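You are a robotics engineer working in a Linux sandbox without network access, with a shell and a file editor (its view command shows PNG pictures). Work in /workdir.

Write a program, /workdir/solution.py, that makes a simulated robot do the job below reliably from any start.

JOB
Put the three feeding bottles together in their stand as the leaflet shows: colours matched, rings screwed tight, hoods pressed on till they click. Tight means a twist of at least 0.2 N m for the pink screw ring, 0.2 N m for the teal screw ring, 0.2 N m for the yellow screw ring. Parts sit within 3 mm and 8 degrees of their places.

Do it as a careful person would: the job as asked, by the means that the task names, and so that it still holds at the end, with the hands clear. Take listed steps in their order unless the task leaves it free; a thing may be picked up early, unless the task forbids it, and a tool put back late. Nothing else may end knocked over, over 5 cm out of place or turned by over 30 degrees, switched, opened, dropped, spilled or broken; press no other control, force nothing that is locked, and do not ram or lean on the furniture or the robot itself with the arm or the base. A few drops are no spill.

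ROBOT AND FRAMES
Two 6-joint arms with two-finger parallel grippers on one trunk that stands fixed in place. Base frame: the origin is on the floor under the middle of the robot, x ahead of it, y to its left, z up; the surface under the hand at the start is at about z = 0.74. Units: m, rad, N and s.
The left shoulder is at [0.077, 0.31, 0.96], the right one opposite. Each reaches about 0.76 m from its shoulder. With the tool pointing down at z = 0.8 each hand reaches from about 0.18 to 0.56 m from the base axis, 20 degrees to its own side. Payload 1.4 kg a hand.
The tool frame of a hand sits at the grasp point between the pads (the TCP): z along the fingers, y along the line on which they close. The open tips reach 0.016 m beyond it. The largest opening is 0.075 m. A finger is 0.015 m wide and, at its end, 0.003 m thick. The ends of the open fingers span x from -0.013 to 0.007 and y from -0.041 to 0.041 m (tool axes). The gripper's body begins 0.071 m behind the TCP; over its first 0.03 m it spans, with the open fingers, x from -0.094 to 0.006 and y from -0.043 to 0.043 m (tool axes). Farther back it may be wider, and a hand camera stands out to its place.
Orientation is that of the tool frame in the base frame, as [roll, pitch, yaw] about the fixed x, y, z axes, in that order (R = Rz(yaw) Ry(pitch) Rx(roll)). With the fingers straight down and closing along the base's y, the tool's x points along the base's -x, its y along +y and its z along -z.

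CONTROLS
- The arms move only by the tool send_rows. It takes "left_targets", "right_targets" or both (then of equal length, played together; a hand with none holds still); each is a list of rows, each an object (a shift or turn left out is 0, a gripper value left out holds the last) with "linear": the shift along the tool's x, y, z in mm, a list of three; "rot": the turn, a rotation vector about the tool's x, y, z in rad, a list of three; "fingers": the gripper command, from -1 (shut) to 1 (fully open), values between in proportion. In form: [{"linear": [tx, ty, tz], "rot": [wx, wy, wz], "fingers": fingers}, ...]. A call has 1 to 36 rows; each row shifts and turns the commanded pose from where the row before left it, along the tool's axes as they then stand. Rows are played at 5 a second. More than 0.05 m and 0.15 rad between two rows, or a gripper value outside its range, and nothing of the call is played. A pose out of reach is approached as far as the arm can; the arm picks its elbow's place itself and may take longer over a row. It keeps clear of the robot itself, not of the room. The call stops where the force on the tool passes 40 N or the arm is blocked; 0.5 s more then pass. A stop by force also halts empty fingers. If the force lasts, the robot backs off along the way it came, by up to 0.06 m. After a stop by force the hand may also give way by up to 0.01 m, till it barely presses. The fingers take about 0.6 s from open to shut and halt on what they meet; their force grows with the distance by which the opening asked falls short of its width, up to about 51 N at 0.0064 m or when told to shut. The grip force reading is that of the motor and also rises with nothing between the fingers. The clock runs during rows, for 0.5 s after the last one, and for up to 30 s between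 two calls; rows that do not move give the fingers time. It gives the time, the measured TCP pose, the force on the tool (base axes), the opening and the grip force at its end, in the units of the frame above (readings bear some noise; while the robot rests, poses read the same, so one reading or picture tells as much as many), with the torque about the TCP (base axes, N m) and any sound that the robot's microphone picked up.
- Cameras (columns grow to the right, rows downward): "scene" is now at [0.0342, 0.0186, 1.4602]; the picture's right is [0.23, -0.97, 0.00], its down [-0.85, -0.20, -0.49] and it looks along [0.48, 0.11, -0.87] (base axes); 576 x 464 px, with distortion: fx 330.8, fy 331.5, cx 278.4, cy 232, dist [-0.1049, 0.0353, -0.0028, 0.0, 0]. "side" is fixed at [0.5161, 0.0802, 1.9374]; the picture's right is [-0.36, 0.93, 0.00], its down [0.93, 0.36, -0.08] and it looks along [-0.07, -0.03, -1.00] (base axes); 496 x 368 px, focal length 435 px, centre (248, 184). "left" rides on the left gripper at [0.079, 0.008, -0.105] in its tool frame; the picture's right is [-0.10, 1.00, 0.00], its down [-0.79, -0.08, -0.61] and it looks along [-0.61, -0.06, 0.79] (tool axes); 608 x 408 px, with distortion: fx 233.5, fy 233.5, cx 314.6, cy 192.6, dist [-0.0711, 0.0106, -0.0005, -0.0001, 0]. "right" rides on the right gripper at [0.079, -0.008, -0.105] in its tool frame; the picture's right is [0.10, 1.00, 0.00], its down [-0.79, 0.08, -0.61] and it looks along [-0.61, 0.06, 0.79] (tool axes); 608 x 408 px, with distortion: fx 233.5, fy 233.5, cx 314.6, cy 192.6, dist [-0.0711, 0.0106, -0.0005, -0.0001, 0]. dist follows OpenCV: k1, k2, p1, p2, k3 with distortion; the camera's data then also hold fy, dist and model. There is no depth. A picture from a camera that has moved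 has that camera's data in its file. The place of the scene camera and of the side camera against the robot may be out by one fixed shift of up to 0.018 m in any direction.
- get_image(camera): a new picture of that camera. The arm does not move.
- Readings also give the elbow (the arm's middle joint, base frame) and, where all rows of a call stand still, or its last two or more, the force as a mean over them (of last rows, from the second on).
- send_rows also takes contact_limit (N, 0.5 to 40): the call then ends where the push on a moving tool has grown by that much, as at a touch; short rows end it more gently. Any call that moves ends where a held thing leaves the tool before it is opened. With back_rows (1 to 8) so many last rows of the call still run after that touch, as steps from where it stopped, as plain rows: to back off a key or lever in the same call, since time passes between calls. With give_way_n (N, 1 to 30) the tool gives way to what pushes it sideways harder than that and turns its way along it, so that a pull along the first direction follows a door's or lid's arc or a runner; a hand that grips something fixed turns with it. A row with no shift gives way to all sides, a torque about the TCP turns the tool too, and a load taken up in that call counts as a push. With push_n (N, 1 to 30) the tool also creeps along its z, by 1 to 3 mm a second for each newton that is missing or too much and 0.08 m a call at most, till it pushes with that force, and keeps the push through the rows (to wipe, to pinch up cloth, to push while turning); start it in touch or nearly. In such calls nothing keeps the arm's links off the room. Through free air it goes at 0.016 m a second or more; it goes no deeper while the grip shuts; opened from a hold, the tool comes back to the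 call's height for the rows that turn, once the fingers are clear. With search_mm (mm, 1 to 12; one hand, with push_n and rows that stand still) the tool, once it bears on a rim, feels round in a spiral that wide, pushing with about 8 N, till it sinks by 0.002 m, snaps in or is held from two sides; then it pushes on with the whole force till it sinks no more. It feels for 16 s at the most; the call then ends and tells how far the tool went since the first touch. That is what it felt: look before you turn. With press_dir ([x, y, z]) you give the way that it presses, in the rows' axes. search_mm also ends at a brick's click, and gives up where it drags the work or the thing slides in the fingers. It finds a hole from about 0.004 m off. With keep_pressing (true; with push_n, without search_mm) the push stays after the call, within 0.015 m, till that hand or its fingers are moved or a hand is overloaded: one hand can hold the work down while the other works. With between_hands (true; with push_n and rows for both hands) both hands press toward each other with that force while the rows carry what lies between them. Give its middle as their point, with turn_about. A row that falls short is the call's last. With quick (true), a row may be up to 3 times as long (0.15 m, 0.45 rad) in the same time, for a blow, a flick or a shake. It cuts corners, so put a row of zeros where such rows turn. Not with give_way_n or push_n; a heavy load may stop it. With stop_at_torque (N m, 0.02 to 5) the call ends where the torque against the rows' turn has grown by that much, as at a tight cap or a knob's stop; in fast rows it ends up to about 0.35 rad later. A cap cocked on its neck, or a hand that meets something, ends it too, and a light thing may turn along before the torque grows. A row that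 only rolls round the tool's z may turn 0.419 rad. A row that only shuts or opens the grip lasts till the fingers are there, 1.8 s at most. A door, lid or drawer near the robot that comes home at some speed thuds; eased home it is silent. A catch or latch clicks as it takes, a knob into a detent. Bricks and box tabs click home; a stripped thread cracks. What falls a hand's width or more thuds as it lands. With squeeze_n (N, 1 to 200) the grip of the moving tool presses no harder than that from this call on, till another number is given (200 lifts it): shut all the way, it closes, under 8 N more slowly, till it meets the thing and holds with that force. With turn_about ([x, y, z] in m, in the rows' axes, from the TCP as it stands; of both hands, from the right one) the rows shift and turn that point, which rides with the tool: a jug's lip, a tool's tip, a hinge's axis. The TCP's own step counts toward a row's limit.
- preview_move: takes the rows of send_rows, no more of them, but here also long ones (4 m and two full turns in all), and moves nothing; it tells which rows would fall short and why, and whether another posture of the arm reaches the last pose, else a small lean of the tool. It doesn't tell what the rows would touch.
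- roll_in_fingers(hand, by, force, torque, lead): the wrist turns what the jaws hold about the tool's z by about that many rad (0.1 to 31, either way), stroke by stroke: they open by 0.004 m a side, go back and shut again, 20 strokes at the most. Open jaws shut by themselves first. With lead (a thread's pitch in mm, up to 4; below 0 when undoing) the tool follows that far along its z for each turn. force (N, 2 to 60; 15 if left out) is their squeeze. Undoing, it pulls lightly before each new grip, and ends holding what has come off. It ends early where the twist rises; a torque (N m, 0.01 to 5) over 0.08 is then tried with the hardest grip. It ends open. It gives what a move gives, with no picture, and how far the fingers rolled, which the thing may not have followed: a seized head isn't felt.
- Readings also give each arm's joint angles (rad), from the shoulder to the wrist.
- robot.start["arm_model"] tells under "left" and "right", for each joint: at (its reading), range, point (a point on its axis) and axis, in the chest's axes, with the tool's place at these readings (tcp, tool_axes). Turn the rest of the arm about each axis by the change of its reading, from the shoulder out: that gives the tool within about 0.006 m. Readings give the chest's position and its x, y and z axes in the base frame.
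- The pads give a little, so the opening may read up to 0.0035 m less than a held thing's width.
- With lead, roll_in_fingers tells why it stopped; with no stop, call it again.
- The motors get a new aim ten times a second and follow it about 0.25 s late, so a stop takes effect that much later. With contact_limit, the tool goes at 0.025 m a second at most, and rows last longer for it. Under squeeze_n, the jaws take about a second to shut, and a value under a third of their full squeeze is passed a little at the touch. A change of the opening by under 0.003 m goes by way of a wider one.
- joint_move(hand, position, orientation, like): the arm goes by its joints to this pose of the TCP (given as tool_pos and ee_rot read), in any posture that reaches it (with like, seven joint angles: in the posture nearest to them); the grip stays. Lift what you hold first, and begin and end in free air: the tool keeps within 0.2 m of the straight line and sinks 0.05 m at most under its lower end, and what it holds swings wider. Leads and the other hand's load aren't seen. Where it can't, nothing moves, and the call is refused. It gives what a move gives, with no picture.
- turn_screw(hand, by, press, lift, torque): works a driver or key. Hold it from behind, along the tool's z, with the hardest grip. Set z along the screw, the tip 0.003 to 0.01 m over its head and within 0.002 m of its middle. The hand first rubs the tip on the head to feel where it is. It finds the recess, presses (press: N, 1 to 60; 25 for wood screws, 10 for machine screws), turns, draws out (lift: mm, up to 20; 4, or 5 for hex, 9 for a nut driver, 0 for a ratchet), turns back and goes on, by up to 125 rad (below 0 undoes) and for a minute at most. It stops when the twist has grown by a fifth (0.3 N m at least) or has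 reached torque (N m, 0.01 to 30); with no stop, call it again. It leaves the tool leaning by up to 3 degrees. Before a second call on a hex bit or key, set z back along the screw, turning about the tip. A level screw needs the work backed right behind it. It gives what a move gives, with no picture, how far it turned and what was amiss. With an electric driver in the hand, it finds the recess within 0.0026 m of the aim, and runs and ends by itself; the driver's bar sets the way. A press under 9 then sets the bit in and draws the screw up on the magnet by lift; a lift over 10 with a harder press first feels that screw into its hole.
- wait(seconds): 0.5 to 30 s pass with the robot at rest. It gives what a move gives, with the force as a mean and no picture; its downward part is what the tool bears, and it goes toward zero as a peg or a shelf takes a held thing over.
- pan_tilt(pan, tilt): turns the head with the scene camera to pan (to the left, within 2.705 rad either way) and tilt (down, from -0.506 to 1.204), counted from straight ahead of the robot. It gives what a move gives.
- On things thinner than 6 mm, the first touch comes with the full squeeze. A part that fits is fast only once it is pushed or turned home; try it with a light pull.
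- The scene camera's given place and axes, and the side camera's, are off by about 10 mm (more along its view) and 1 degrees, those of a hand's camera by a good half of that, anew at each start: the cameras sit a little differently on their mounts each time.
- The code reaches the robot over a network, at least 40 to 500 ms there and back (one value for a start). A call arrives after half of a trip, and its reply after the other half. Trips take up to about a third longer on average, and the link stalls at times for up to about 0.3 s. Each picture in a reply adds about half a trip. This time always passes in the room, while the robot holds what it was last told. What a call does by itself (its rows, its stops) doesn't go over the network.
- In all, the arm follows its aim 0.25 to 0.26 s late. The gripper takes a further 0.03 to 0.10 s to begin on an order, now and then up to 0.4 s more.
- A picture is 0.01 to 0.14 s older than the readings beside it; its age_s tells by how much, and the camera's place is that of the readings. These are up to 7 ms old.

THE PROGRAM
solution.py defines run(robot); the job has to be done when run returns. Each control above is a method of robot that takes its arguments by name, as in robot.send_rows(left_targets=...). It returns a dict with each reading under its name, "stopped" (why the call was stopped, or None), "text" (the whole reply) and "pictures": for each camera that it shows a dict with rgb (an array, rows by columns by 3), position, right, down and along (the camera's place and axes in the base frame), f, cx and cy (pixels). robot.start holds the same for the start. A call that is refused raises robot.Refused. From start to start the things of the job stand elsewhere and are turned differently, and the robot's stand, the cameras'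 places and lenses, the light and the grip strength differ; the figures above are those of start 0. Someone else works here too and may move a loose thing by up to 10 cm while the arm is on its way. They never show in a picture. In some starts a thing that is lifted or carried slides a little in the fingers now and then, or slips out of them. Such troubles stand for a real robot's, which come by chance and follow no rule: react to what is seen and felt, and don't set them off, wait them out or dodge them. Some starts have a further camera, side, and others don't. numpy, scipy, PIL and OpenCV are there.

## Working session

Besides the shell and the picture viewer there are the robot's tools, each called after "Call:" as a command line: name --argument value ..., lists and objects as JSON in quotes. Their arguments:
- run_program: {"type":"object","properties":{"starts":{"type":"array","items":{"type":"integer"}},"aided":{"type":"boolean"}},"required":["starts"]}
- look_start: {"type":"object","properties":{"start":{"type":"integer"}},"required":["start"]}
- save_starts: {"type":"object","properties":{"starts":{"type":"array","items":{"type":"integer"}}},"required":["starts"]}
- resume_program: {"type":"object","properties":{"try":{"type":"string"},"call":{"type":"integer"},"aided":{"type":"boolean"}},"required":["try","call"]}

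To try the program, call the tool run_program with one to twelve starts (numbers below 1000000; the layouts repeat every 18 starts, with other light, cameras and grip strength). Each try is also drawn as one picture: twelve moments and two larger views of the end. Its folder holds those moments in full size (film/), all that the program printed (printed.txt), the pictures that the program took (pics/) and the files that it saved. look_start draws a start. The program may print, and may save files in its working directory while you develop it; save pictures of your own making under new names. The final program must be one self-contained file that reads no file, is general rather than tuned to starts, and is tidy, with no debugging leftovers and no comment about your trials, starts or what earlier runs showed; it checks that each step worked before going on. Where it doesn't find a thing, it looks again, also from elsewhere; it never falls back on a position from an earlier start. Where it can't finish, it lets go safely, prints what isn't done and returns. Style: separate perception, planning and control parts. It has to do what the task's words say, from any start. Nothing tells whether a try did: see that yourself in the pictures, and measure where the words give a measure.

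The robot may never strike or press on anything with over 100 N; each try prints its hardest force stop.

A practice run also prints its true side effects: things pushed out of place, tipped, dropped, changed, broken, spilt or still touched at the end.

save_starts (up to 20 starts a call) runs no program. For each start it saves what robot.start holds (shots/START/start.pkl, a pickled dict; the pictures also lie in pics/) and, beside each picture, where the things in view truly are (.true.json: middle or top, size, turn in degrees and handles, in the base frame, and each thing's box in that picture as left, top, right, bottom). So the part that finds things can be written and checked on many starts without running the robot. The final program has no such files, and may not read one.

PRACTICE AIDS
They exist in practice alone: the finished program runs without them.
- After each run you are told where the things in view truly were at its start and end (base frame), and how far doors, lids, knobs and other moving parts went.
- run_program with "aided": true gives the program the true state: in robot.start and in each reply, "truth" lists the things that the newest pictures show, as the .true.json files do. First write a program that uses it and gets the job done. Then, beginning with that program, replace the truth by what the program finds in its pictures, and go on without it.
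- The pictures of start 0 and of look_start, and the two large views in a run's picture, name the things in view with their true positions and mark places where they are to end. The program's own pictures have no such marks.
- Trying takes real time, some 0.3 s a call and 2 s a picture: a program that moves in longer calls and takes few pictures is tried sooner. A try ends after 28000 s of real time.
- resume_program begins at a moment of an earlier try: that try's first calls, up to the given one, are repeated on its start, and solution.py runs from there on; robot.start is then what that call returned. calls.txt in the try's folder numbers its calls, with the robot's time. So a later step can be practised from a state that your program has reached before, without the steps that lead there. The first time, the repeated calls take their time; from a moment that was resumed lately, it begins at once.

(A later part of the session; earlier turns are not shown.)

View /workdir/v/g1.png

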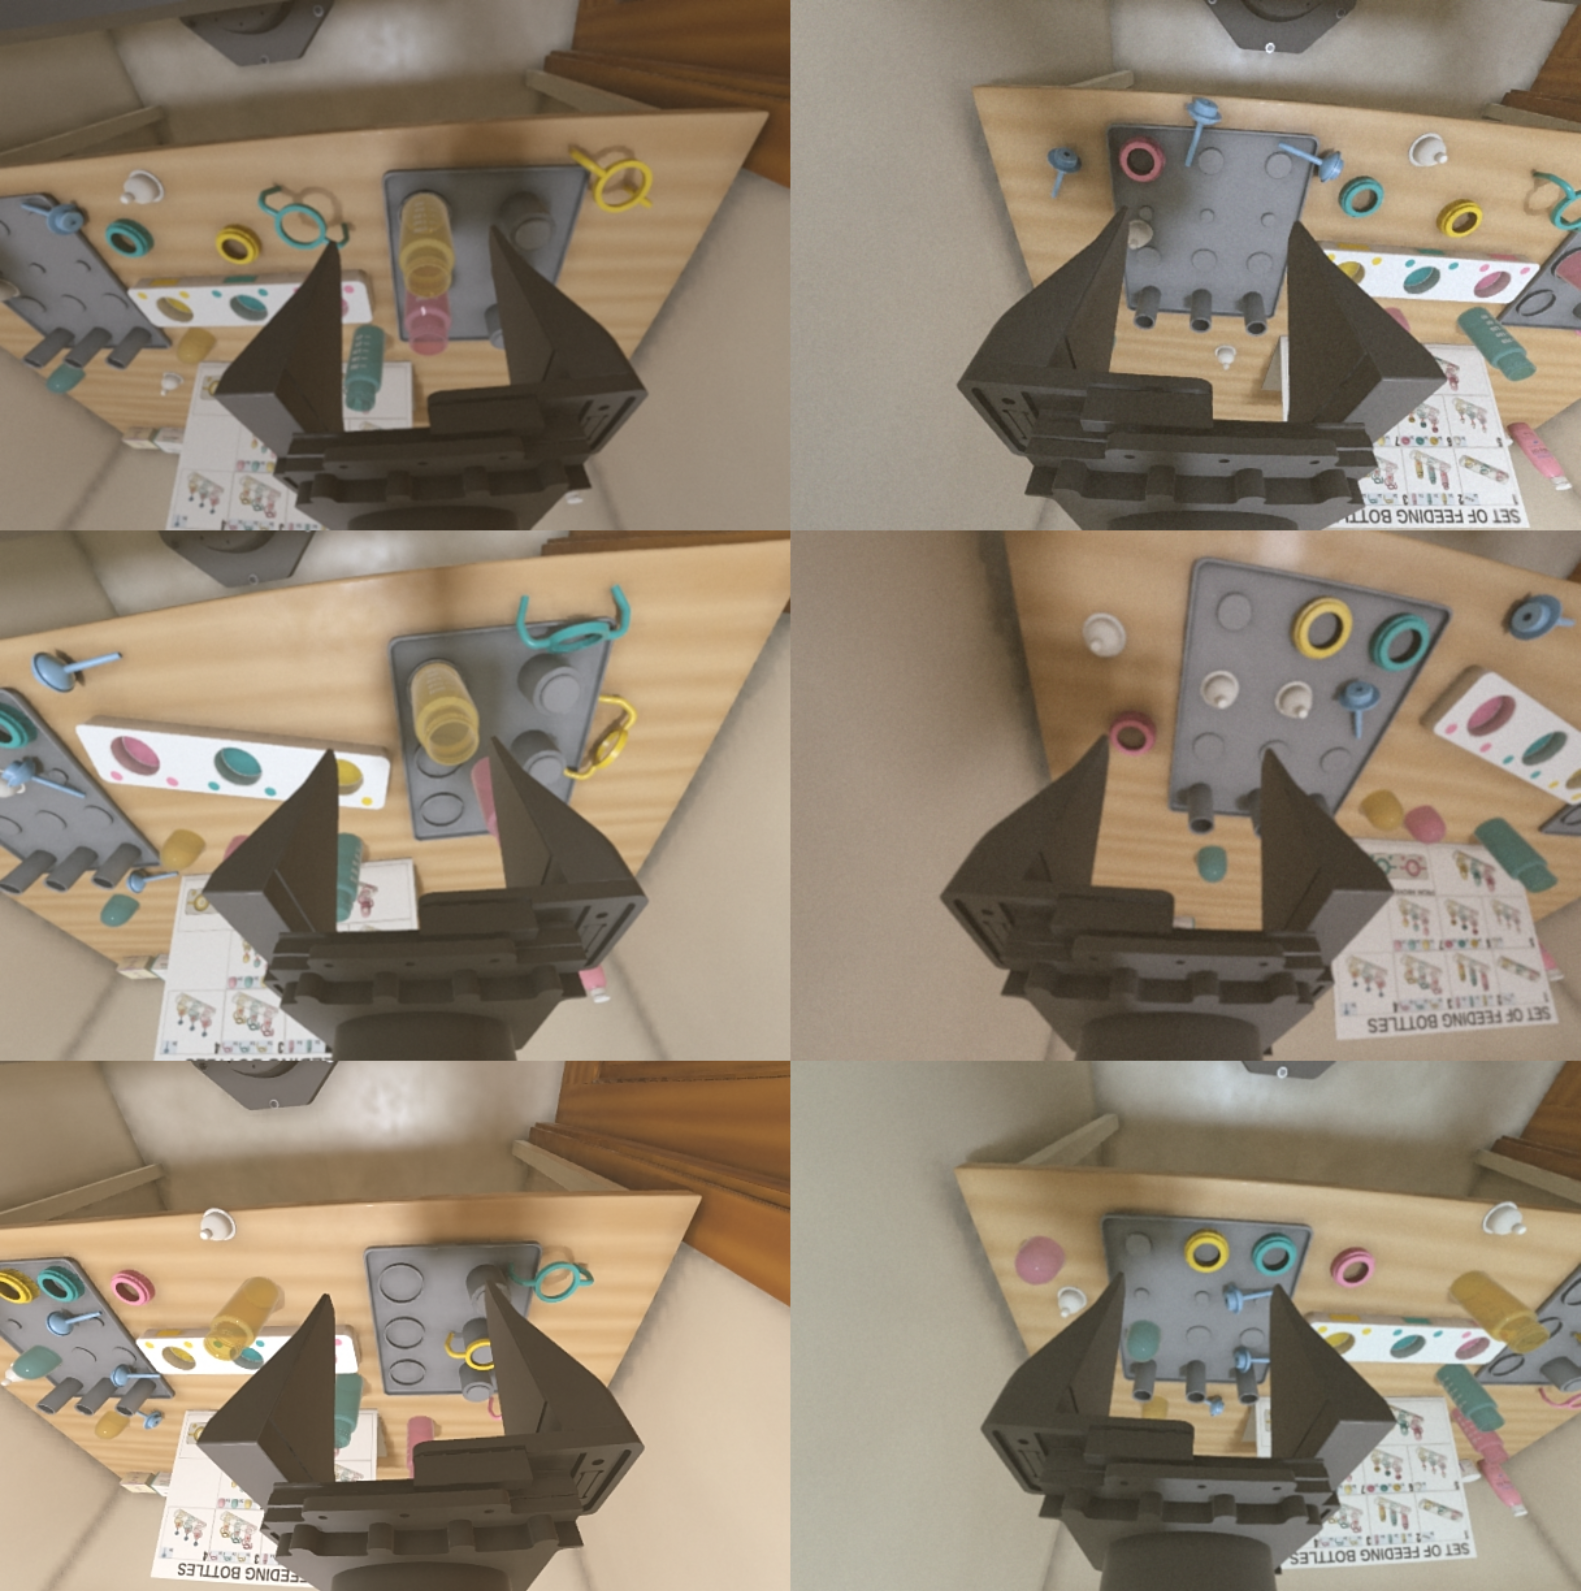

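```bash
cd /workdir; cat > probe.py <<'E'
import numpy as np, time, pickle
from scipy.spatial.transform import Rotation as Rot
DOWN=np.diag([-1.,1,-1])
def Rz(a): return Rot.from_euler('z',a).as_matrix()
def Ry(a): return Rot.from_euler('y',a).as_matrix()
def tool(yaw=0,tilt=0,roll=0):
    return Rz(np.radians(yaw))@Ry(-np.radians(tilt))@DOWN@Rz(np.radians(roll))
class P:
    def __init__(s,robot):
        s.r=robot; s.last=robot.start; s.log=[('start',{},robot.start)]
        s.cmd={h:s.pose(h) for h in('left','right')}
    def pose(s,h):
        return np.array(s.last[h+'_tool_pos']),Rot.from_euler('xyz',s.last[h+'_ee_rot']).as_matrix()
    def call(s,name,**k):
        t=time.time(); o=getattr(s.r,name)(**k)
        if 'left_tool_pos' in o: s.last=o
        s.log.append((name,k,o)); s.dt=time.time()-t
        return o
    def rows(s,h,p,R,step=0.03,astep=0.12,still=0,f=None):
        p0,R0=s.cmd[h]; p=np.array(p,float)
        w=Rot.from_matrix(R0.T@R).as_rotvec()
        n=max(1,int(np.ceil(max(np.linalg.norm(p-p0)/step,np.linalg.norm(w)/astep))))
        rows=[]
        for i in range(n):
            Ri=R0@Rot.from_rotvec(w*i/n).as_matrix()
            rows.append(dict(linear=(Ri.T@(p-p0)/n*1000).tolist(),rot=(w/n).tolist()))
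        if f is not None: rows[0]['fingers']=f
        rows+=[dict(linear=[0,0,0])]*still
        s.cmd[h]=(p,R)
        return rows
    def go(s,h,p,R=None,step=0.03,astep=0.12,still=0,f=None,**k):
        if R is None: R=s.cmd[h][1]
        rows=s.rows(h,p,R,step,astep,still,f)
        for i in range(0,len(rows),36):
            o=s.call('send_rows',**{h+'_targets':rows[i:i+36]},**k)
            if o['stopped']: break
        s.rep(h); return o
    def grip(s,h,f,**k):
        o=s.call('send_rows',**{h+'_targets':[dict(fingers=f),{'linear':[0,0,0]}]},**k); s.rep(h); return o
    def rep(s,h):
        o=s.last; p,R=s.pose(h); pc,Rc=s.cmd[h]
        print(len(s.log)-1,h[0],'t%.1f'%o['clock'],'rt%.1f'%s.dt,p,'err',np.round((p-pc)*1000,1),np.round(np.degrees(Rot.from_matrix(R@Rc.T).as_rotvec()),1),'F',o[h+'_force'],'T',o[h+'_wrist_torque'],'gap',o[h+'_finger_gap'],o[h+'_grip_force'],o['stopped'] or '')
    def pic(s,c):
        o=s.call('get_image',camera=c); return o
    def save(s):
        pickle.dump(s.log,open('log.pkl','wb'))
E
cat > t1.py <<'E'
def run(robot):
    import os,sys
    print(os.getcwd(),sys.version,os.cpu_count())
    s=P(robot)
    o=s.go('left',[0.3,0.45,1.0],tool())
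    print(o['text']); print(o.keys(), list(o['pictures']))
    s.go('left',[0.3,0.45,1.0],tool(),still=3)
    s.go('left',[0.3,0.45,1.0],tool(),still=3)
    o=s.pic('left'); print(s.dt,o['text'],o.keys())
    s.go('right',[0.3,-0.4,1.0],tool())
    s.go('left',[0.5,0.25,1.02],tool(0,30))
    s.pic('left')
    s.go('left',[0.6,0.2,1.0],tool(0,45))
    s.pic('left')
    s.go('left',[0.62,0.2,0.93],tool(0,45))
    s.pic('left')
    s.pic('scene')
    s.go('left',[0.62,0.12,0.88],tool(0,45))
    s.pic('left')
    s.go('left',[0.62,0.26,0.88],tool(0,45))
    s.pic('left')
    s.go('left',[0.47,0.236,0.95],tool(0,0))
    s.pic('left')
    s.go('left',[0.48,0.236,0.82],tool(0,0))
    s.pic('left')
    s.go('right',[0.38,-0.035,0.82],tool(0,0))
    s.pic('right')
    s.go('right',[0.48,-0.12,0.83],tool(0,15))
    s.pic('right')
    s.pic('side')
    s.pic('scene')
    o=s.call('preview_move',left_targets=[dict(linear=[-500,0,0])]); print(o)
    o=s.call('pan_tilt',pan=0,tilt=1.0); print(o['text'])
    s.save()
E
cat probe.py t1.py > solution.py
```

```text
(no output)
```

Call:
run_program --starts '[0]' --aided true

```text
start 0: the program ran to its end; ended at 28 s after 28 calls; force stops 0; side effects: none; picture: runs/003_start0/film.png
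truly, at the start (base frame, m): white bottle stand middle [0.464, 0.236, 0.754], turned -35.0 degrees; pink feeding bottle middle [0.309, 0.488, 0.802], turned -28.0 degrees; pink handle collar middle [0.585, 0.564, 0.775], turned -92.0 degrees; vent straw middle [0.622, -0.088, 0.755], turned 74.0 degrees; teat middle [0.479, 0.051, 0.76], turned 168.0 degrees; teal feeding bottle middle [0.582, 0.447, 0.806], turned -92.0 degrees; teal handle collar middle [0.357, 0.632, 0.769], turned 142.0 degrees; vent straw middle [0.375, -0.315, 0.753], turned -102.0 degrees; teat middle [0.456, -0.094, 0.764], turned 96.0 degrees; yellow feeding bottle middle [0.398, 0.452, 0.806], turned -92.0 degrees; yellow handle collar middle [0.493, 0.567, 0.775], turned -92.0 degrees; vent straw middle [0.525, -0.249, 0.756], turned -34.0 degrees; teat middle [0.442, -0.211, 0.764], turned -90.0 degrees; pink screw ring middle [0.346, 0.051, 0.75], turned 179.0 degrees; pink teat hood middle [0.719, -0.192, 0.766], turned 28.0 degrees; teal screw ring middle [0.362, -0.035, 0.754], turned -90.0 degrees
truly, at the end (base frame, m): white bottle stand middle [0.464, 0.236, 0.754], turned -35.0 degrees; pink feeding bottle middle [0.309, 0.488, 0.802], turned -28.0 degrees; pink handle collar middle [0.585, 0.564, 0.775], turned -92.0 degrees; vent straw middle [0.622, -0.088, 0.755], turned 74.0 degrees; teat middle [0.479, 0.051, 0.76], turned 168.0 degrees; teal feeding bottle middle [0.582, 0.447, 0.806], turned -92.0 degrees; teal handle collar middle [0.357, 0.632, 0.769], turned 142.0 degrees; vent straw middle [0.375, -0.315, 0.753], turned -102.0 degrees; teat middle [0.456, -0.094, 0.764], turned 96.0 degrees; yellow feeding bottle middle [0.398, 0.452, 0.806], turned -92.0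 degrees; yellow handle collar middle [0.493, 0.567, 0.775], turned -92.0 degrees; vent straw middle [0.525, -0.249, 0.756], turned -34.0 degrees; teat middle [0.442, -0.211, 0.764], turned -90.0 degrees; pink screw ring middle [0.346, 0.051, 0.75], turned 179.0 degrees; pink teat hood middle [0.719, -0.192, 0.766], turned 28.0 degrees; teal screw ring middle [0.362, -0.035, 0.754], turned -90.0 degrees
2]}, {'name': 'teat', 'centre': [0.479, 0.051, 0.76], 'size': [0.042, 0.042, 0.04], 'yaw': 168.0, 'tilt': 0, 'foot_top_z': [0.74, 0.78]}, {'name': 'teal feeding bottle', 'centre': [0.582, 0.447, 0.806], 'size': [0.056, 0.056, 0.124], 'yaw': -92.0, 'tilt': 0, 'foot_top_z': [0.744, 0.868]}, {'name': 'teal handle collar', 'centre': [0.357, 0.632, 0.769], 'size': [0.114, 0.056, 0.056], 'yaw': 142.0, 'tilt': 3, 'foot_top_z': [0.738, 0.8]}, {'name': 'vent straw', 'centre': [0.375, -0.315, 0.753], 'size': [0.042, 0.042, 0.082], 'yaw': -102.0, 'tilt': 76, 'foot_top_z': [0.718, 0.788]}, {'name': 'teat', 'centre': [0.456, -0.094, 0.764], 'size': [0.042, 0.042, 0.04], 'yaw': 96.0, 'tilt': 0, 'foot_top_z': [0.744, 0.784]}, {'name': 'yellow feeding bottle', 'centre': [0.398, 0.452, 0.806], 'size': [0.056, 0.056, 0.124], 'yaw': -92.0, 'tilt': 0, 'foot_top_z': [0.744, 0.868]}, {'name': 'yellow handle collar', 'centre': [0.493, 0.567, 0.775], 'size': [0.114, 0.056, 0.056], 'yaw': -92.0, 'tilt': 0, 'foot_top_z': [0.747, 0.803]}, {'name': 'vent straw', 'centre': [0.525, -0.249, 0.756], 'size': [0.042, 0.042, 0.082], 'yaw': -34.0, 'tilt': 82, 'foot_top_z': [0.724, 0.788]}, {'name': 'teat', 'centre': [0.442, -0.211, 0.764], 'size': [0.042, 0.042, 0.04], 'yaw': -90.0, 'tilt': 0, 'foot_top_z': [0.744, 0.784]}, {'name': 'pink screw ring', 'centre': [0.346, 0.051, 0.75], 'size': [0.057, 0.057, 0.02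], 'yaw': 179.0, 'tilt': 0, 'foot_top_z': [0.74, 0.76]}, {'name': 'pink teat hood', 'centre': [0.719, -0.192, 0.766], 'size': [0.056, 0.056, 0.052], 'yaw': 28.0, 'tilt': 0, 'foot_top_z': [0.74, 0.792]}, {'name': 'teal screw ring', 'centre': [0.362, -0.035, 0.754], 'size': [0.057, 0.057, 0.02], 'yaw': -90.0, 'tilt': 0, 'foot_top_z': [0.744, 0.764]}], 'pictures': {}}
clock: 27.8
left_tool_pos: [0.4831, 0.2386, 0.8285]
left_ee_rot: [3.136, 0.014, -3.14]
left_force: [-0.2, 0.5, 0.2]
left_wrist_torque: [0.01, 0.01, 0.01]
left_finger_gap: 0.0749
left_grip_force: 0.1
left_joint angles: [0.133, 0.876, 0.0, 1.171, 1.082, 1.578, 0.134]
left_elbow: [0.2811, 0.2703, 1.1289]
right_tool_pos: [0.4772, -0.1183, 0.824]
right_ee_rot: [-3.141, 0.239, -3.14]
right_force: [2.1, 0.3, -0.4]
right_wrist_torque: [0.02, 0.04, 0.0]
right_finger_gap: 0.0749
right_grip_force: 0.1
right_joint angles: [0.408, 0.768, 0.0, 1.37, 0.784, 1.665, 0.396]
right_elbow: [0.247, -0.219, 1.15]
chest position: [-0.0001, -0.0001, 0.9599]
chest axes: [[1.0, 0.0, 0.0], [0.0, 1.0, 0.0], [0.0, 0.0, 1.0]]
head pan, tilt: [-0.002, 1.0]
```

```bash
cd /workdir; ls -la runs/003_start0 runs/003_start0/*/ | head -70; cut -c1-700 runs/003_start0/printed.txt | head -90; cat runs/003_start0/calls.txt | cut -c1-200
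```

```text
runs/003_start0:
total 13304
drwxr-xr-x 4 agent agent     4096 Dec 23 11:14 .
drwxr-xr-x 4 agent agent     4096 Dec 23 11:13 ..
-rw-r--r-- 1 agent agent      546 Jan  1  1970 calls.txt
drwxr-xr-x 2 agent agent     4096 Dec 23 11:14 film
-rw-r--r-- 1 agent agent  1041417 Jan  1  1970 film.png
-rw-r--r-- 1 agent agent 12544485 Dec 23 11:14 log.pkl
drwxr-xr-x 2 agent agent     4096 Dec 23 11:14 pics
-rw-r--r-- 1 agent agent     6641 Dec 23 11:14 printed.txt
-rw-r--r-- 1 agent agent     3413 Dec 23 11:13 solution.py

runs/003_start0/film/:
total 2428
drwxr-xr-x 2 agent agent   4096 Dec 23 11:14 .
drwxr-xr-x 4 agent agent   4096 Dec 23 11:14 ..
-rw-r--r-- 1 agent agent 219207 Jan  1  1970 00_0s.png
-rw-r--r-- 1 agent agent 206555 Jan  1  1970 01_7s.png
-rw-r--r-- 1 agent agent 206555 Jan  1  1970 02_7s.png
-rw-r--r-- 1 agent agent 196222 Jan  1  1970 03_12s.png
-rw-r--r-- 1 agent agent 206877 Jan  1  1970 04_13s.png
-rw-r--r-- 1 agent agent 206877 Jan  1  1970 05_13s.png
-rw-r--r-- 1 agent agent 199657 Jan  1  1970 06_18s.png
-rw-r--r-- 1 agent agent 199657 Jan  1  1970 07_18s.png
-rw-r--r-- 1 agent agent 197958 Jan  1  1970 08_24s.png
-rw-r--r-- 1 agent agent 210910 Jan  1  1970 09_26s.png
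-rw-r--r-- 1 agent agent 210910 Jan  1  1970 10_26s.png
-rw-r--r-- 1 agent agent 192655 Jan  1  1970 11_28s.png

runs/003_start0/pics/:
total 5184
drwxr-xr-x 2 agent agent   4096 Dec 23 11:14 .
drwxr-xr-x 4 agent agent   4096 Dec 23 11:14 ..
-rw-r--r-- 1 agent agent    278 Jan  1  1970 000_left.json
-rw-r--r-- 1 agent agent 306950 Jan  1  1970 000_left.png
-rw-r--r-- 1 agent agent    277 Jan  1  1970 000_right.json
-rw-r--r-- 1 agent agent 297857 Jan  1  1970 000_right.png
-rw-r--r-- 1 agent agent    273 Jan  1  1970 000_scene.json
-rw-r--r-- 1 agent agent 332905 Jan  1  1970 000_scene.png
-rw-r--r-- 1 agent agent    197 Jan  1  1970 000_side.json
-rw-r--r-- 1 agent agent 267177 Jan  1  1970 000_side.png
-rw-r--r-- 1 agent agent    278 Jan  1  1970 004_left.json
-rw-r--r-- 1 agent agent 308562 Jan  1  1970 004_left.png
-rw-r--r-- 1 agent agent    277 Jan  1  1970 008_left.json
-rw-r--r-- 1 agent agent 312749 Jan  1  1970 008_left.png
-rw-r--r-- 1 agent agent    279 Jan  1  1970 010_left.json
-rw-r--r-- 1 agent agent 306381 Jan  1  1970 010_left.png
-rw-r--r-- 1 agent agent    278 Jan  1  1970 013_left.json
-rw-r--r-- 1 agent agent 310183 Jan  1  1970 013_left.png
-rw-r--r-- 1 agent agent    276 Jan  1  1970 014_scene.json
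-rw-r--r-- 1 agent agent 320950 Jan  1  1970 014_scene.png
-rw-r--r-- 1 agent agent    278 Jan  1  1970 016_left.json
-rw-r--r-- 1 agent agent 310468 Jan  1  1970 016_left.png
-rw-r--r-- 1 agent agent    277 Jan  1  1970 018_left.json
-rw-r--r-- 1 agent agent 306509 Jan  1  1970 018_left.png
-rw-r--r-- 1 agent agent    278 Jan  1  1970 021_left.json
-rw-r--r-- 1 agent agent 323560 Jan  1  1970 021_left.png
-rw-r--r-- 1 agent agent    278 Jan  1  1970 023_left.json
-rw-r--r-- 1 agent agent 307647 Jan  1  1970 023_left.png
-rw-r--r-- 1 agent agent    278 Jan  1  1970 026_right.json
-rw-r--r-- 1 agent agent 300257 Jan  1  1970 026_right.png
-rw-r--r-- 1 agent agent    278 Jan  1  1970 028_right.json
-rw-r--r-- 1 agent agent 290999 Jan  1  1970 028_right.png
-rw-r--r-- 1 agent agent    198 Jan  1  1970 029_side.json
-rw-r--r-- 1 agent agent 268542 Jan  1  1970 029_side.png
-rw-r--r-- 1 agent agent    273 Jan  1  1970 030_scene.json
-rw-r--r-- 1 agent agent 325955 Jan  1  1970 030_scene.png
/workdir/runs/003_start0 3.13.15 (main, Aug  5 2026, 12:25:43) [GCC 15.3.0] 2
1 l t1.0 rt0.5 [0.2969 0.4524 0.9993] err [-3.1  2.4 -0.7] [0.5 0.  0. ] F [-1.8, -0.1, -1.7] T [0.07, -0.02, -0.05] gap 0.0749 0.1 
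clock: 1.0
left_tool_pos: [0.2969, 0.4524, 0.9993]
left_ee_rot: [3.133, 0.0, -3.141]
left_force: [-1.8, -0.1, -1.7]
left_wrist_torque: [0.07, -0.02, -0.05]
left_finger_gap: 0.0749
left_grip_force: 0.1
left_joint angles: [-0.492, 0.178, 0.0, 1.553, 1.405, 1.58, -0.494]
left_elbow: [0.119, 0.332, 1.2199]
right_tool_pos: [0.2938, -0.1581, 0.9971]
right_ee_rot: [3.133, 0.002, -3.14]
right_force: [0.2, -0.3, -0.2]
right_wrist_torque: [0.04, 0.01, -0.01]
right_finger_gap: 0.0749
right_grip_force: 0.0
right_joint angles: [0.468, 0.148, 0.0, 1.599, 1.389, 1.564, 0.468]
right_elbow: [0.112, -0.273, 1.2209]
left joints allow a turn about the tool's z of: [1.571, -2.618]
chest position: [-0.0001, -0.0001, 0.9599]
chest axes: [[1.0, 0.0, 0.0], [0.0, 1.0, 0.0], [0.0, 0.0, 1.0]]
head pan, tilt: [0.229, 1.056]
dict_keys(['stopped', 'text', 'clock', 'left_tool_pos', 'left_ee_rot', 'left_force', 'left_wrist_torque', 'left_finger_gap', 'left_grip_force', 'left_joint angles', 'left_elbow', 'right_tool_pos', 'right_ee_rot', 'right_force', 'right_wrist_torque', 'right_finger_gap', 'right_grip_force', 'right_joint angles', 'right_elbow', "left joints allow a turn about the tool's z of", 'chest position', 'chest axes', 'head pan, tilt', 'truth', 'pictures']) []
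2 l t2.5 rt0.6 [0.2978 0.4528 0.9994] err [-2.2  2.8 -0.6] [ 0.5 -0.1 -0.1] F [-1.1, -0.6, -0.3] T [0.04, 0.02, -0.01] gap 0.0749 0.1 
3 l t3.9 rt0.6 [0.2979 0.4527 0.9994] err [-2.1  2.7 -0.6] [ 0.6 -0.1 -0.1] F [-1.0, -0.8, -1.3] T [-0.02, -0.03, -0.01] gap 0.0749 0.0 
0.7246012687683105 taken dict_keys(['stopped', 'text', 'taken', 'truth', 'pictures'])
5 r t6.6 rt1.1 [ 0.2983 -0.3886  1.0016] err [-1.7 11.4  1.6] [ 1.2 -0.2  0.2] F [-1.1, 5.1, -0.1] T [-0.45, 0.06, 0.04] gap 0.0746 0.0 
6 l t9.2 rt1.4 [0.4943 0.2536 1.0183] err [-5.7  3.6 -1.7] [-0.2  0.7 -0.2] F [-2.1, 0.7, -1.5] T [0.04, 0.04, -0.03] gap 0.0749 0.1 
8 l t10.9 rt0.6 [0.5946 0.2035 1.0008] err [-5.4  3.5  0.8] [-0.1  0.8 -0.4] F [-3.2, 1.0, -0.6] T [0.01, 0.0, -0.06] gap 0.0749 0.1 
10 l t12.3 rt0.6 [0.6198 0.1992 0.9393] err [-0.2 -0.8  9.3] [-0.3 -0.7 -0.2] F [0.0, 0.3, 1.5] T [0.01, 0.03, 0.01] gap 0.0749 0.1 
13 l t14.2 rt0.6 [0.6183 0.1232 0.8831] err [-1.7  3.2  3.1] [ 0.1  0.4 -0.1] F [-4.0, 1.3, -0.2] T [0.02, 0.0, -0.02] gap 0.0749 0.0 
15 l t16.1 rt0.8 [0.6184 0.2594 0.8737] err [-1.6 -0.6 -6.3] [0.1 0.9 0.6] F [2.4, -0.5, -0.3] T [0.02, 0.02, 0.01] gap 0.0749 0.0 
17 l t18.3 rt0.9 [0.4698 0.2401 0.9539] err [-0.2  4.1  3.9] [ 0.4 -0.4  0. ] F [-2.5, 0.7, -1.9] T [0.01, 0.01, -0.02] gap 0.0749 0.1 
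19 l t20.2 rt0.8 [0.4838 0.238  0.8301] err [ 3.8  2.  10.1] [ 0.3 -0.9  0.1] F [0.8, -0.1, 0.9] T [-0.01, 0.04, -0.01] gap 0.0749 0.0 
21 r t23.9 rt1.5 [ 0.3794 -0.036   0.8209] err [-0.6 -1.   0.9] [0.9 0.  0. ] F [-2.5, -2.8, 0.1] T [0.04, -0.03, 0.02] gap 0.0749 0.0 
23 r t25.7 rt0.7 [ 0.4763 -0.1175  0.8241] err [-3.7  2.5 -5.9] [-0.1  1.4  0.2] F [1.6, 0.2, -0.2] T [0.04, 0.05, 0.0] gap 0.0749 0.0 
{'stopped': None, 'text': 'left hand would fall short: row 1 (row 1: joint 4 at its end (1 is at the shoulder); short by 0.441 m and 0.0 rad; no clear posture reaches the last pose from here)', 'left hand would fall short': 'row 1 (row 1: joint 4 at its end (1 is at the shoulder); short by 0.441 m and 0.0 rad; no clear posture reaches the last pose from here)', 'truth': [{'name': 'white bottle stand', 'centre': [0.464, 0.236, 0.754], 'size': [0.37, 0.085, 0.028], 'yaw': -35.0, 'tilt': 0, 'foot_top_z': [0.74, 0.768]}, {'name': 'pink feeding bottle', 'centre': [0.309, 0.488, 0.802], 'size': [0.056, 0.056, 0.124], 'yaw': -28.0, 'tilt': 0, 'foot_top_z': [0.74, 0.864]}, {'name': 'pink handle coll
clock: 27.8
left_tool_pos: [0.4831, 0.2386, 0.8285]
left_ee_rot: [3.136, 0.014, -3.14]
left_force: [-0.2, 0.5, 0.2]
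left_wrist_torque: [0.01, 0.01, 0.01]
left_finger_gap: 0.0749
left_grip_force: 0.1
left_joint angles: [0.133, 0.876, 0.0, 1.171, 1.082, 1.578, 0.134]
left_elbow: [0.2811, 0.2703, 1.1289]
right_tool_pos: [0.4772, -0.1183, 0.824]
right_ee_rot: [-3.141, 0.239, -3.14]
right_force: [2.1, 0.3, -0.4]
right_wrist_torque: [0.02, 0.04, 0.0]
right_finger_gap: 0.0749
right_grip_force: 0.1
right_joint angles: [0.408, 0.768, 0.0, 1.37, 0.784, 1.665, 0.396]
right_elbow: [0.247, -0.219, 1.15]
chest position: [-0.0001, -0.0001, 0.9599]
chest axes: [[1.0, 0.0, 0.0], [0.0, 1.0, 0.0], [0.0, 0.0, 1.0]]
head pan, tilt: [-0.002, 1.0]
1 1.0 s send_rows
2 2.5 s send_rows
3 3.9 s send_rows
4 4.1 s get_image
5 6.6 s send_rows
6 9.2 s send_rows
7 9.4 s get_image
8 10.9 s send_rows
9 11.0 s get_image
10 12.3 s send_rows
11 12.5 s get_image
12 12.7 s get_image
13 14.2 s send_rows
14 14.3 s get_image
15 16.1 s send_rows
16 16.2 s get_image
17 18.3 s send_rows
18 18.5 s get_image
19 20.2 s send_rows
20 20.3 s get_image
21 23.9 s send_rows
22 24.0 s get_image
23 25.7 s send_rows
24 25.8 s get_image
25 26.0 s get_image
26 26.2 s get_image
27 26.5 s preview_move
28 27.8 s pan_tilt
```

View /workdir/runs/003_start0/film.png

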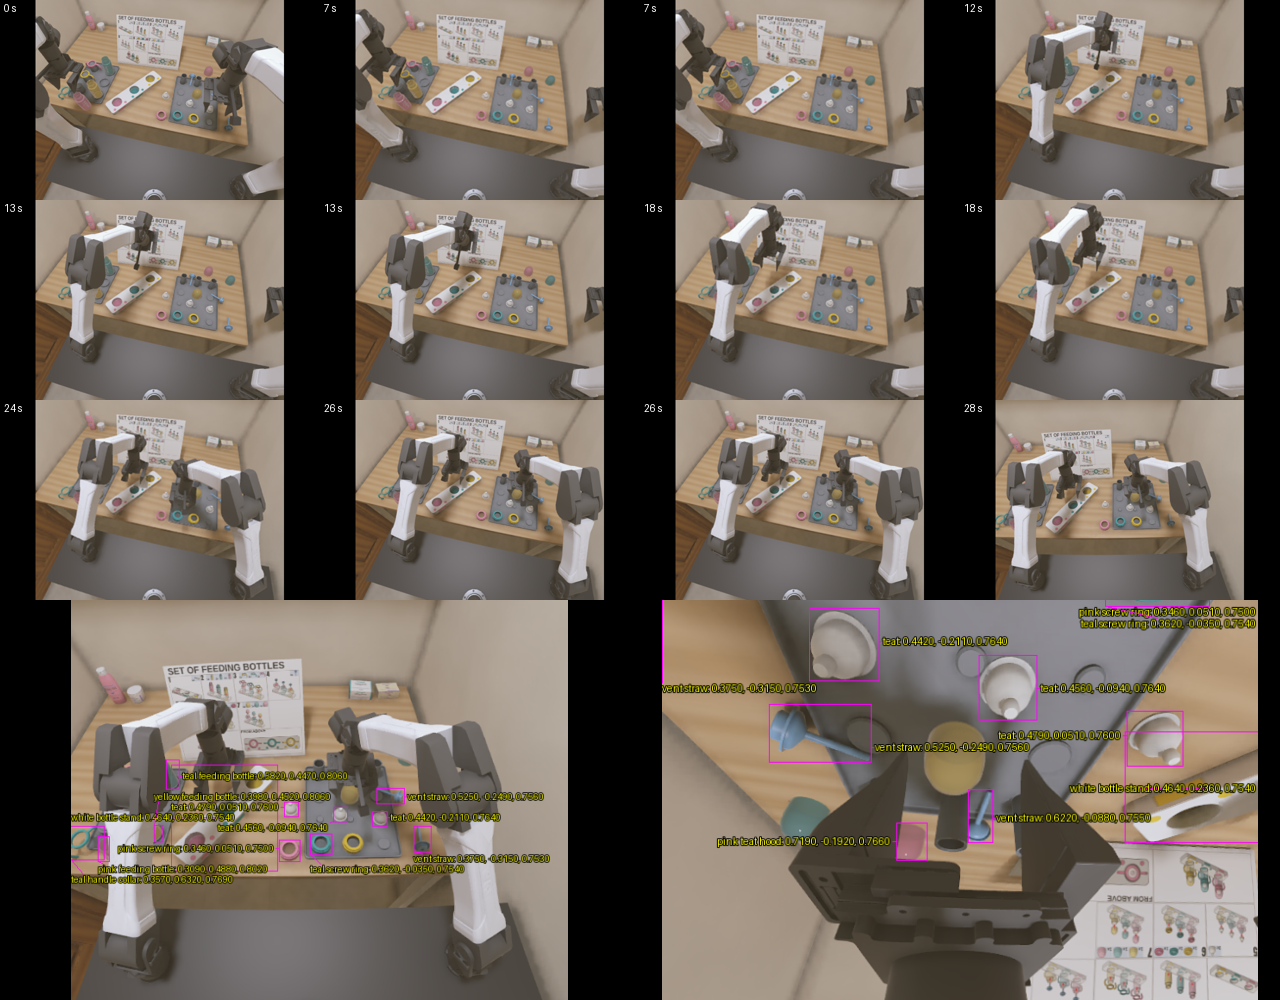

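```bash
cd /workdir; cat > mont.py <<'E'
import cv2,sys,numpy as np
# usage: mont.py out cols scale [crop=x0,y0,x1,y1] [rot] files...
a=sys.argv[1:]; out,cols,sc=a[0],int(a[1]),float(a[2]); a=a[3:]
crop=None; rot=False
if a[0].startswith('crop='): crop=list(map(int,a[0][5:].split(','))); a=a[1:]
if a[0]=='rot': rot=True; a=a[1:]
ims=[]
for f in a:
    im=cv2.imread(f)
    if crop: im=im[crop[1]:crop[3],crop[0]:crop[2]]
    if rot: im=im[::-1,::-1]
    im=cv2.resize(im,None,fx=sc,fy=sc,interpolation=cv2.INTER_CUBIC if sc>1 else cv2.INTER_AREA)
    cv2.putText(im,f.split('/')[-1][:-4],(3,12),0,0.45,(255,255,255),1); ims.append(im)
H=max(i.shape[0] for i in ims);W=max(i.shape[1] for i in ims)
R=(len(ims)+cols-1)//cols
g=np.zeros((R*H,cols*W,3),np.uint8)
for k,i in enumerate(ims): g[k//cols*H:k//cols*H+i.shape[0],k%cols*W:k%cols*W+i.shape[1]]=i
cv2.imwrite(out,g)
E
P=runs/003_start0/pics; python3 mont.py v/a.png 2 1.4 rot $P/010_left.png $P/013_left.png $P/016_left.png $P/023_left.png $P/026_right.png $P/028_right.png
```

```text
(no output)
```

View /workdir/v/a.png

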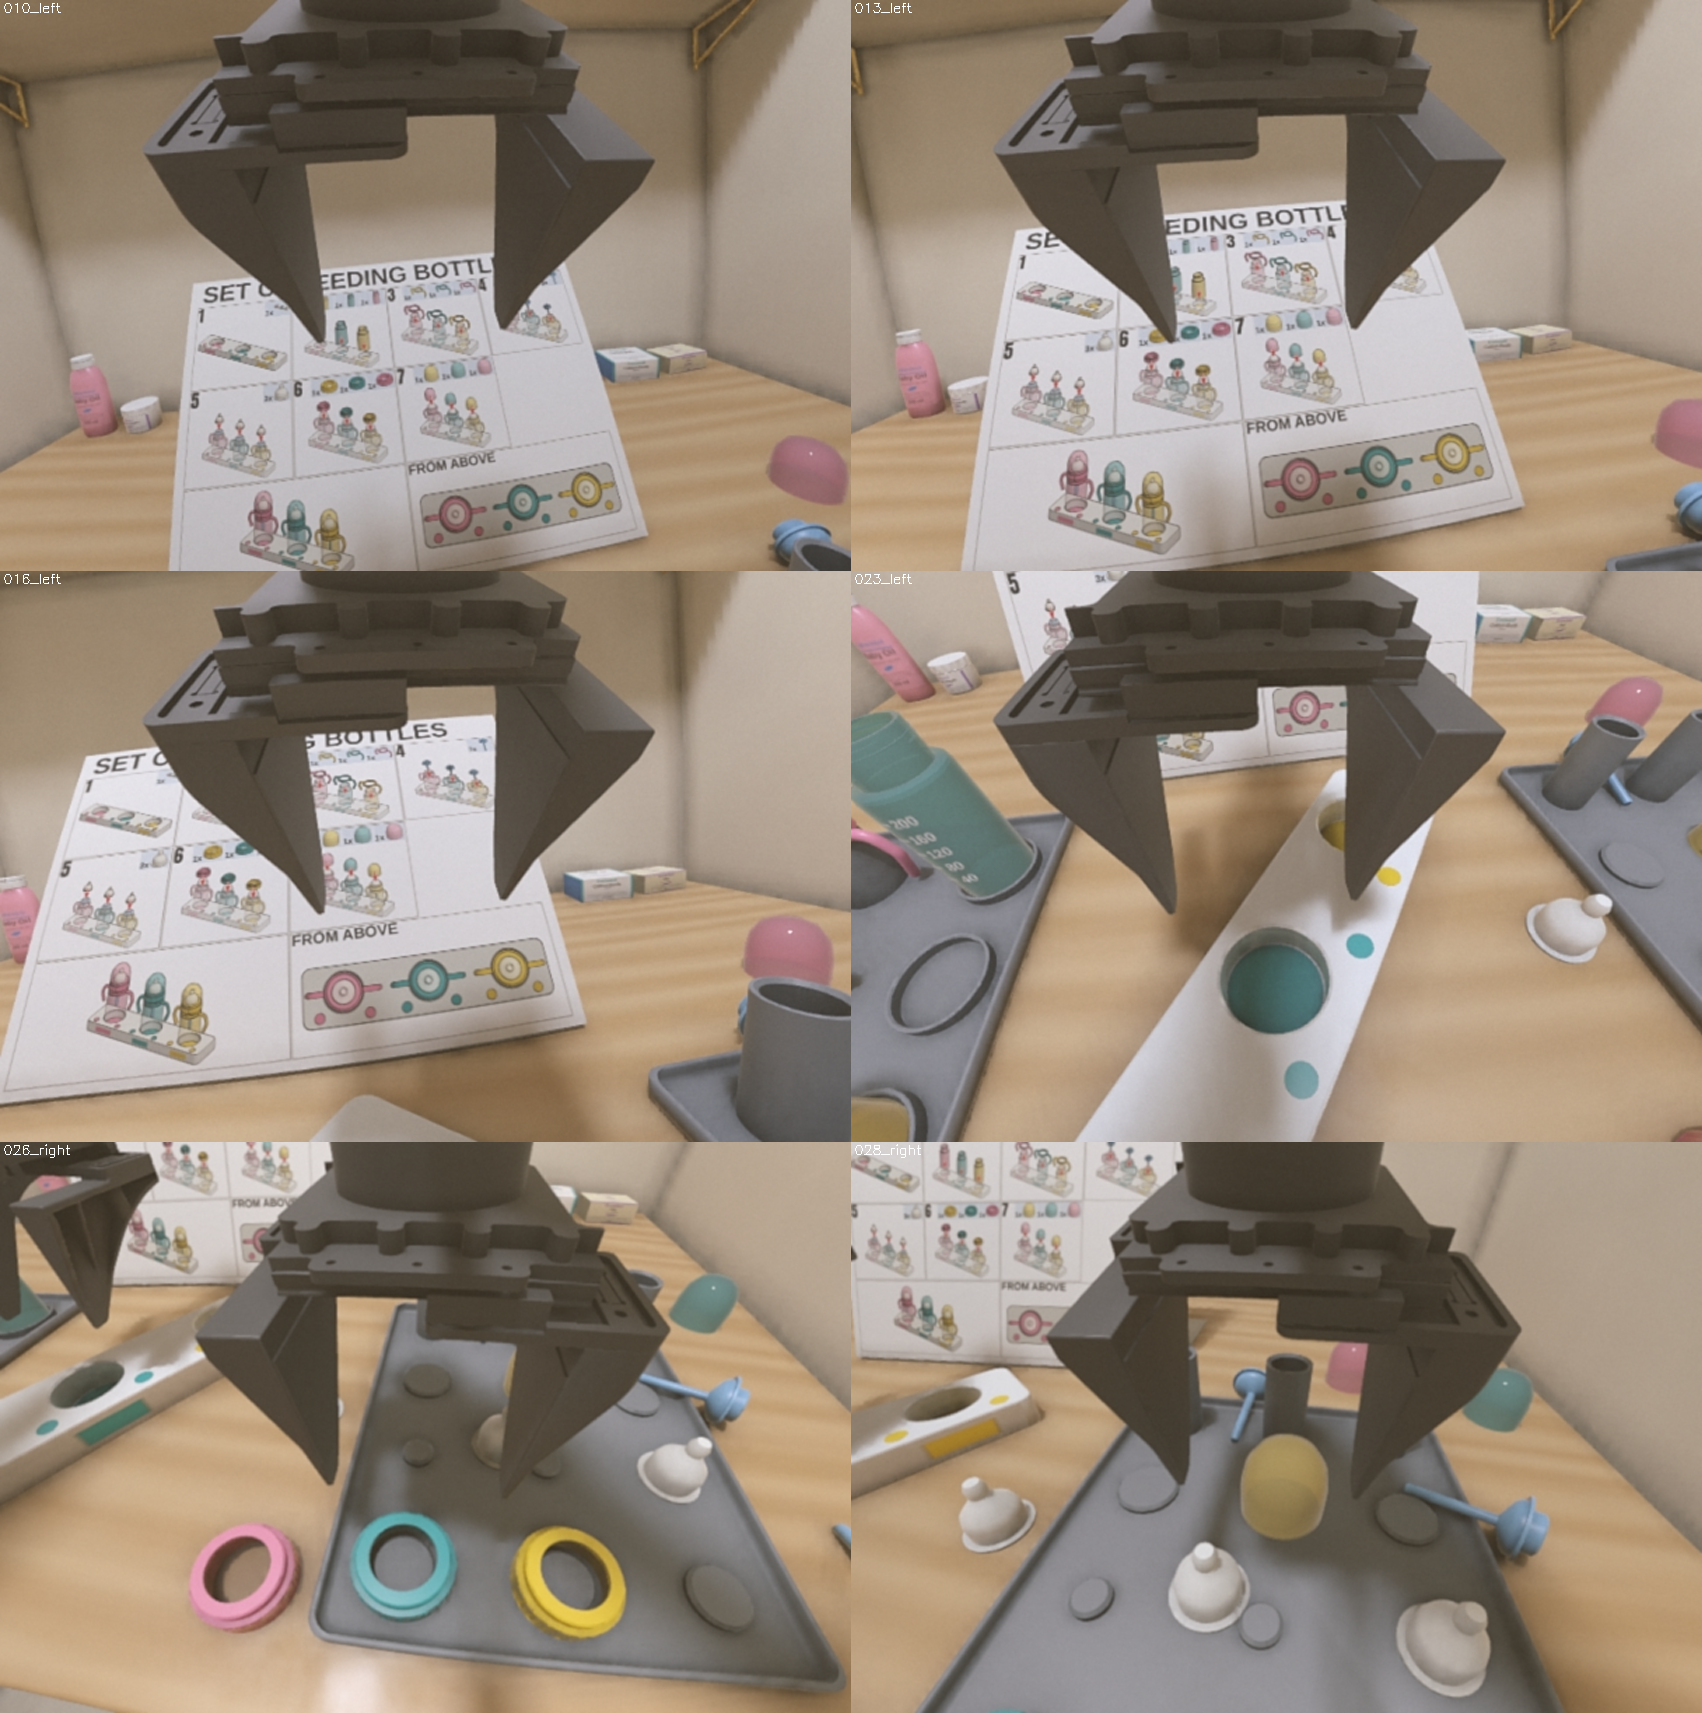

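```bash
cd /workdir; python3 -c "
import pickle,numpy as np
from scipy.spatial.transform import Rotation as Rot
np.set_printoptions(precision=4,suppress=True)
for s in (0,3):
 d=pickle.load(open(f'shots/{s}/start.pkl','rb'))
 for h in('left','right'):
  m=d['arm_model'][h]; P=np.array(m['point']);A=np.array(m['axis']);at=np.array(m['at']);t=np.array(m['tcp']);T=np.array(m['tool_axes']).T
  goal=np.array([0,0,0,np.pi/2,0,np.pi/2,0])
  for i in (0,1,3,4,5,6):
    R=Rot.from_rotvec(A[i]/np.linalg.norm(A[i])*(goal[i]-at[i])).as_matrix()
    P[i+1:]=(P[i+1:]-P[i])@R.T+P[i];A[i+1:]=A[i+1:]@R.T;t=R@(t-P[i])+P[i];T=R@T
  print(h);print(np.c_[P,A]);print(t);print(T)
  print(Rot.from_euler('xyz',d[h+'_ee_rot']).as_matrix(), np.array(m['tool_axes']))
"; python3 mont.py v/a.png 1 4 crop=170,30,608,290 rot runs/003_start0/pics/016_left.png
```

```text
left
[[ 0.06    0.3    -0.0409  0.      0.     -1.    ]
 [ 0.08    0.3    -0.      0.      1.      0.    ]
 [ 0.08    0.3    -0.      0.      0.      0.    ]
 [ 0.0801  0.3     0.264   0.      1.      0.    ]
 [ 0.325   0.3     0.3239  0.      1.      0.    ]
 [ 0.3989  0.3     0.3634  0.     -0.      1.    ]
 [ 0.4343  0.3     0.324  -1.     -0.      0.    ]]
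[0.5652 0.3001 0.28  ]
[[-0.0001  0.      1.    ]
 [-0.0001  1.      0.    ]
 [-1.     -0.0001 -0.    ]]
[[-1.     -0.0026 -0.004 ]
 [-0.0026  0.9999  0.0106]
 [ 0.004   0.0106 -0.9999]] [[-1.     -0.0045  0.003 ]
 [-0.0044  0.9999  0.0113]
 [-0.003   0.0113 -0.9999]]
right
[[ 0.06   -0.3    -0.0409  0.      0.      1.    ]
 [ 0.08   -0.2999  0.      0.0001  1.      0.    ]
 [ 0.08   -0.2999  0.      0.      0.      0.    ]
 [ 0.08   -0.3     0.264   0.0001  1.     -0.    ]
 [ 0.325  -0.3001  0.324   0.0001  1.     -0.    ]
 [ 0.399  -0.3     0.3636  0.     -0.     -1.    ]
 [ 0.4343 -0.3001  0.324   1.     -0.0001  0.    ]]
[ 0.5653 -0.3     0.28  ]
[[ 0.      0.0001  1.    ]
 [ 0.      1.     -0.0001]
 [-1.      0.      0.    ]]
[[-1.     -0.0016  0.002 ]
 [-0.0016  1.      0.0086]
 [-0.002   0.0086 -1.    ]] [[-1.     -0.0015 -0.0017]
 [-0.0015  1.      0.0091]
 [ 0.0017  0.0091 -1.    ]]
left
[[ 0.06    0.3    -0.0409  0.      0.     -1.    ]
 [ 0.08    0.3     0.      0.0001  1.      0.    ]
 [ 0.08    0.3     0.      0.      0.      0.    ]
 [ 0.08    0.3     0.264   0.0001  1.      0.    ]
 [ 0.3251  0.3     0.324   0.0001  1.     -0.    ]
 [ 0.3991  0.3     0.3635 -0.0001  0.0001  1.    ]
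 [ 0.4344  0.3     0.324  -1.      0.0001 -0.0001]]
[0.5654 0.3    0.28  ]
[[ 0.0001  0.      1.    ]
 [-0.0001  1.     -0.0001]
 [-1.     -0.0001  0.0001]]
[[-1.      0.0017  0.009 ]
 [ 0.0016  1.     -0.0096]
 [-0.009  -0.0096 -0.9999]] [[-1.      0.0017 -0.0085]
 [ 0.0018  0.9999 -0.0111]
 [ 0.0085 -0.0112 -0.9999]]
right
[[ 0.06   -0.3    -0.0409  0.      0.      1.    ]
 [ 0.08   -0.2999  0.      0.      1.      0.    ]
 [ 0.08   -0.2999  0.      0.      0.      0.    ]
 [ 0.08   -0.2999  0.264   0.      1.      0.    ]
 [ 0.325  -0.3     0.324   0.      1.      0.    ]
 [ 0.399  -0.3     0.3635  0.     -0.     -1.0001]
 [ 0.4343 -0.3     0.324   1.     -0.0001  0.0001]]
[ 0.5653 -0.3     0.28  ]
[[ 0.0001  0.      1.    ]
 [ 0.0001  1.     -0.0001]
 [-1.      0.0001  0.0001]]
[[-1.     -0.0056  0.008 ]
 [-0.0056  1.     -0.0004]
 [-0.008  -0.0004 -1.    ]] [[-0.9999 -0.0046 -0.0095]
 [-0.0046  1.      0.0006]
 [ 0.0095  0.0006 -1.    ]]
```

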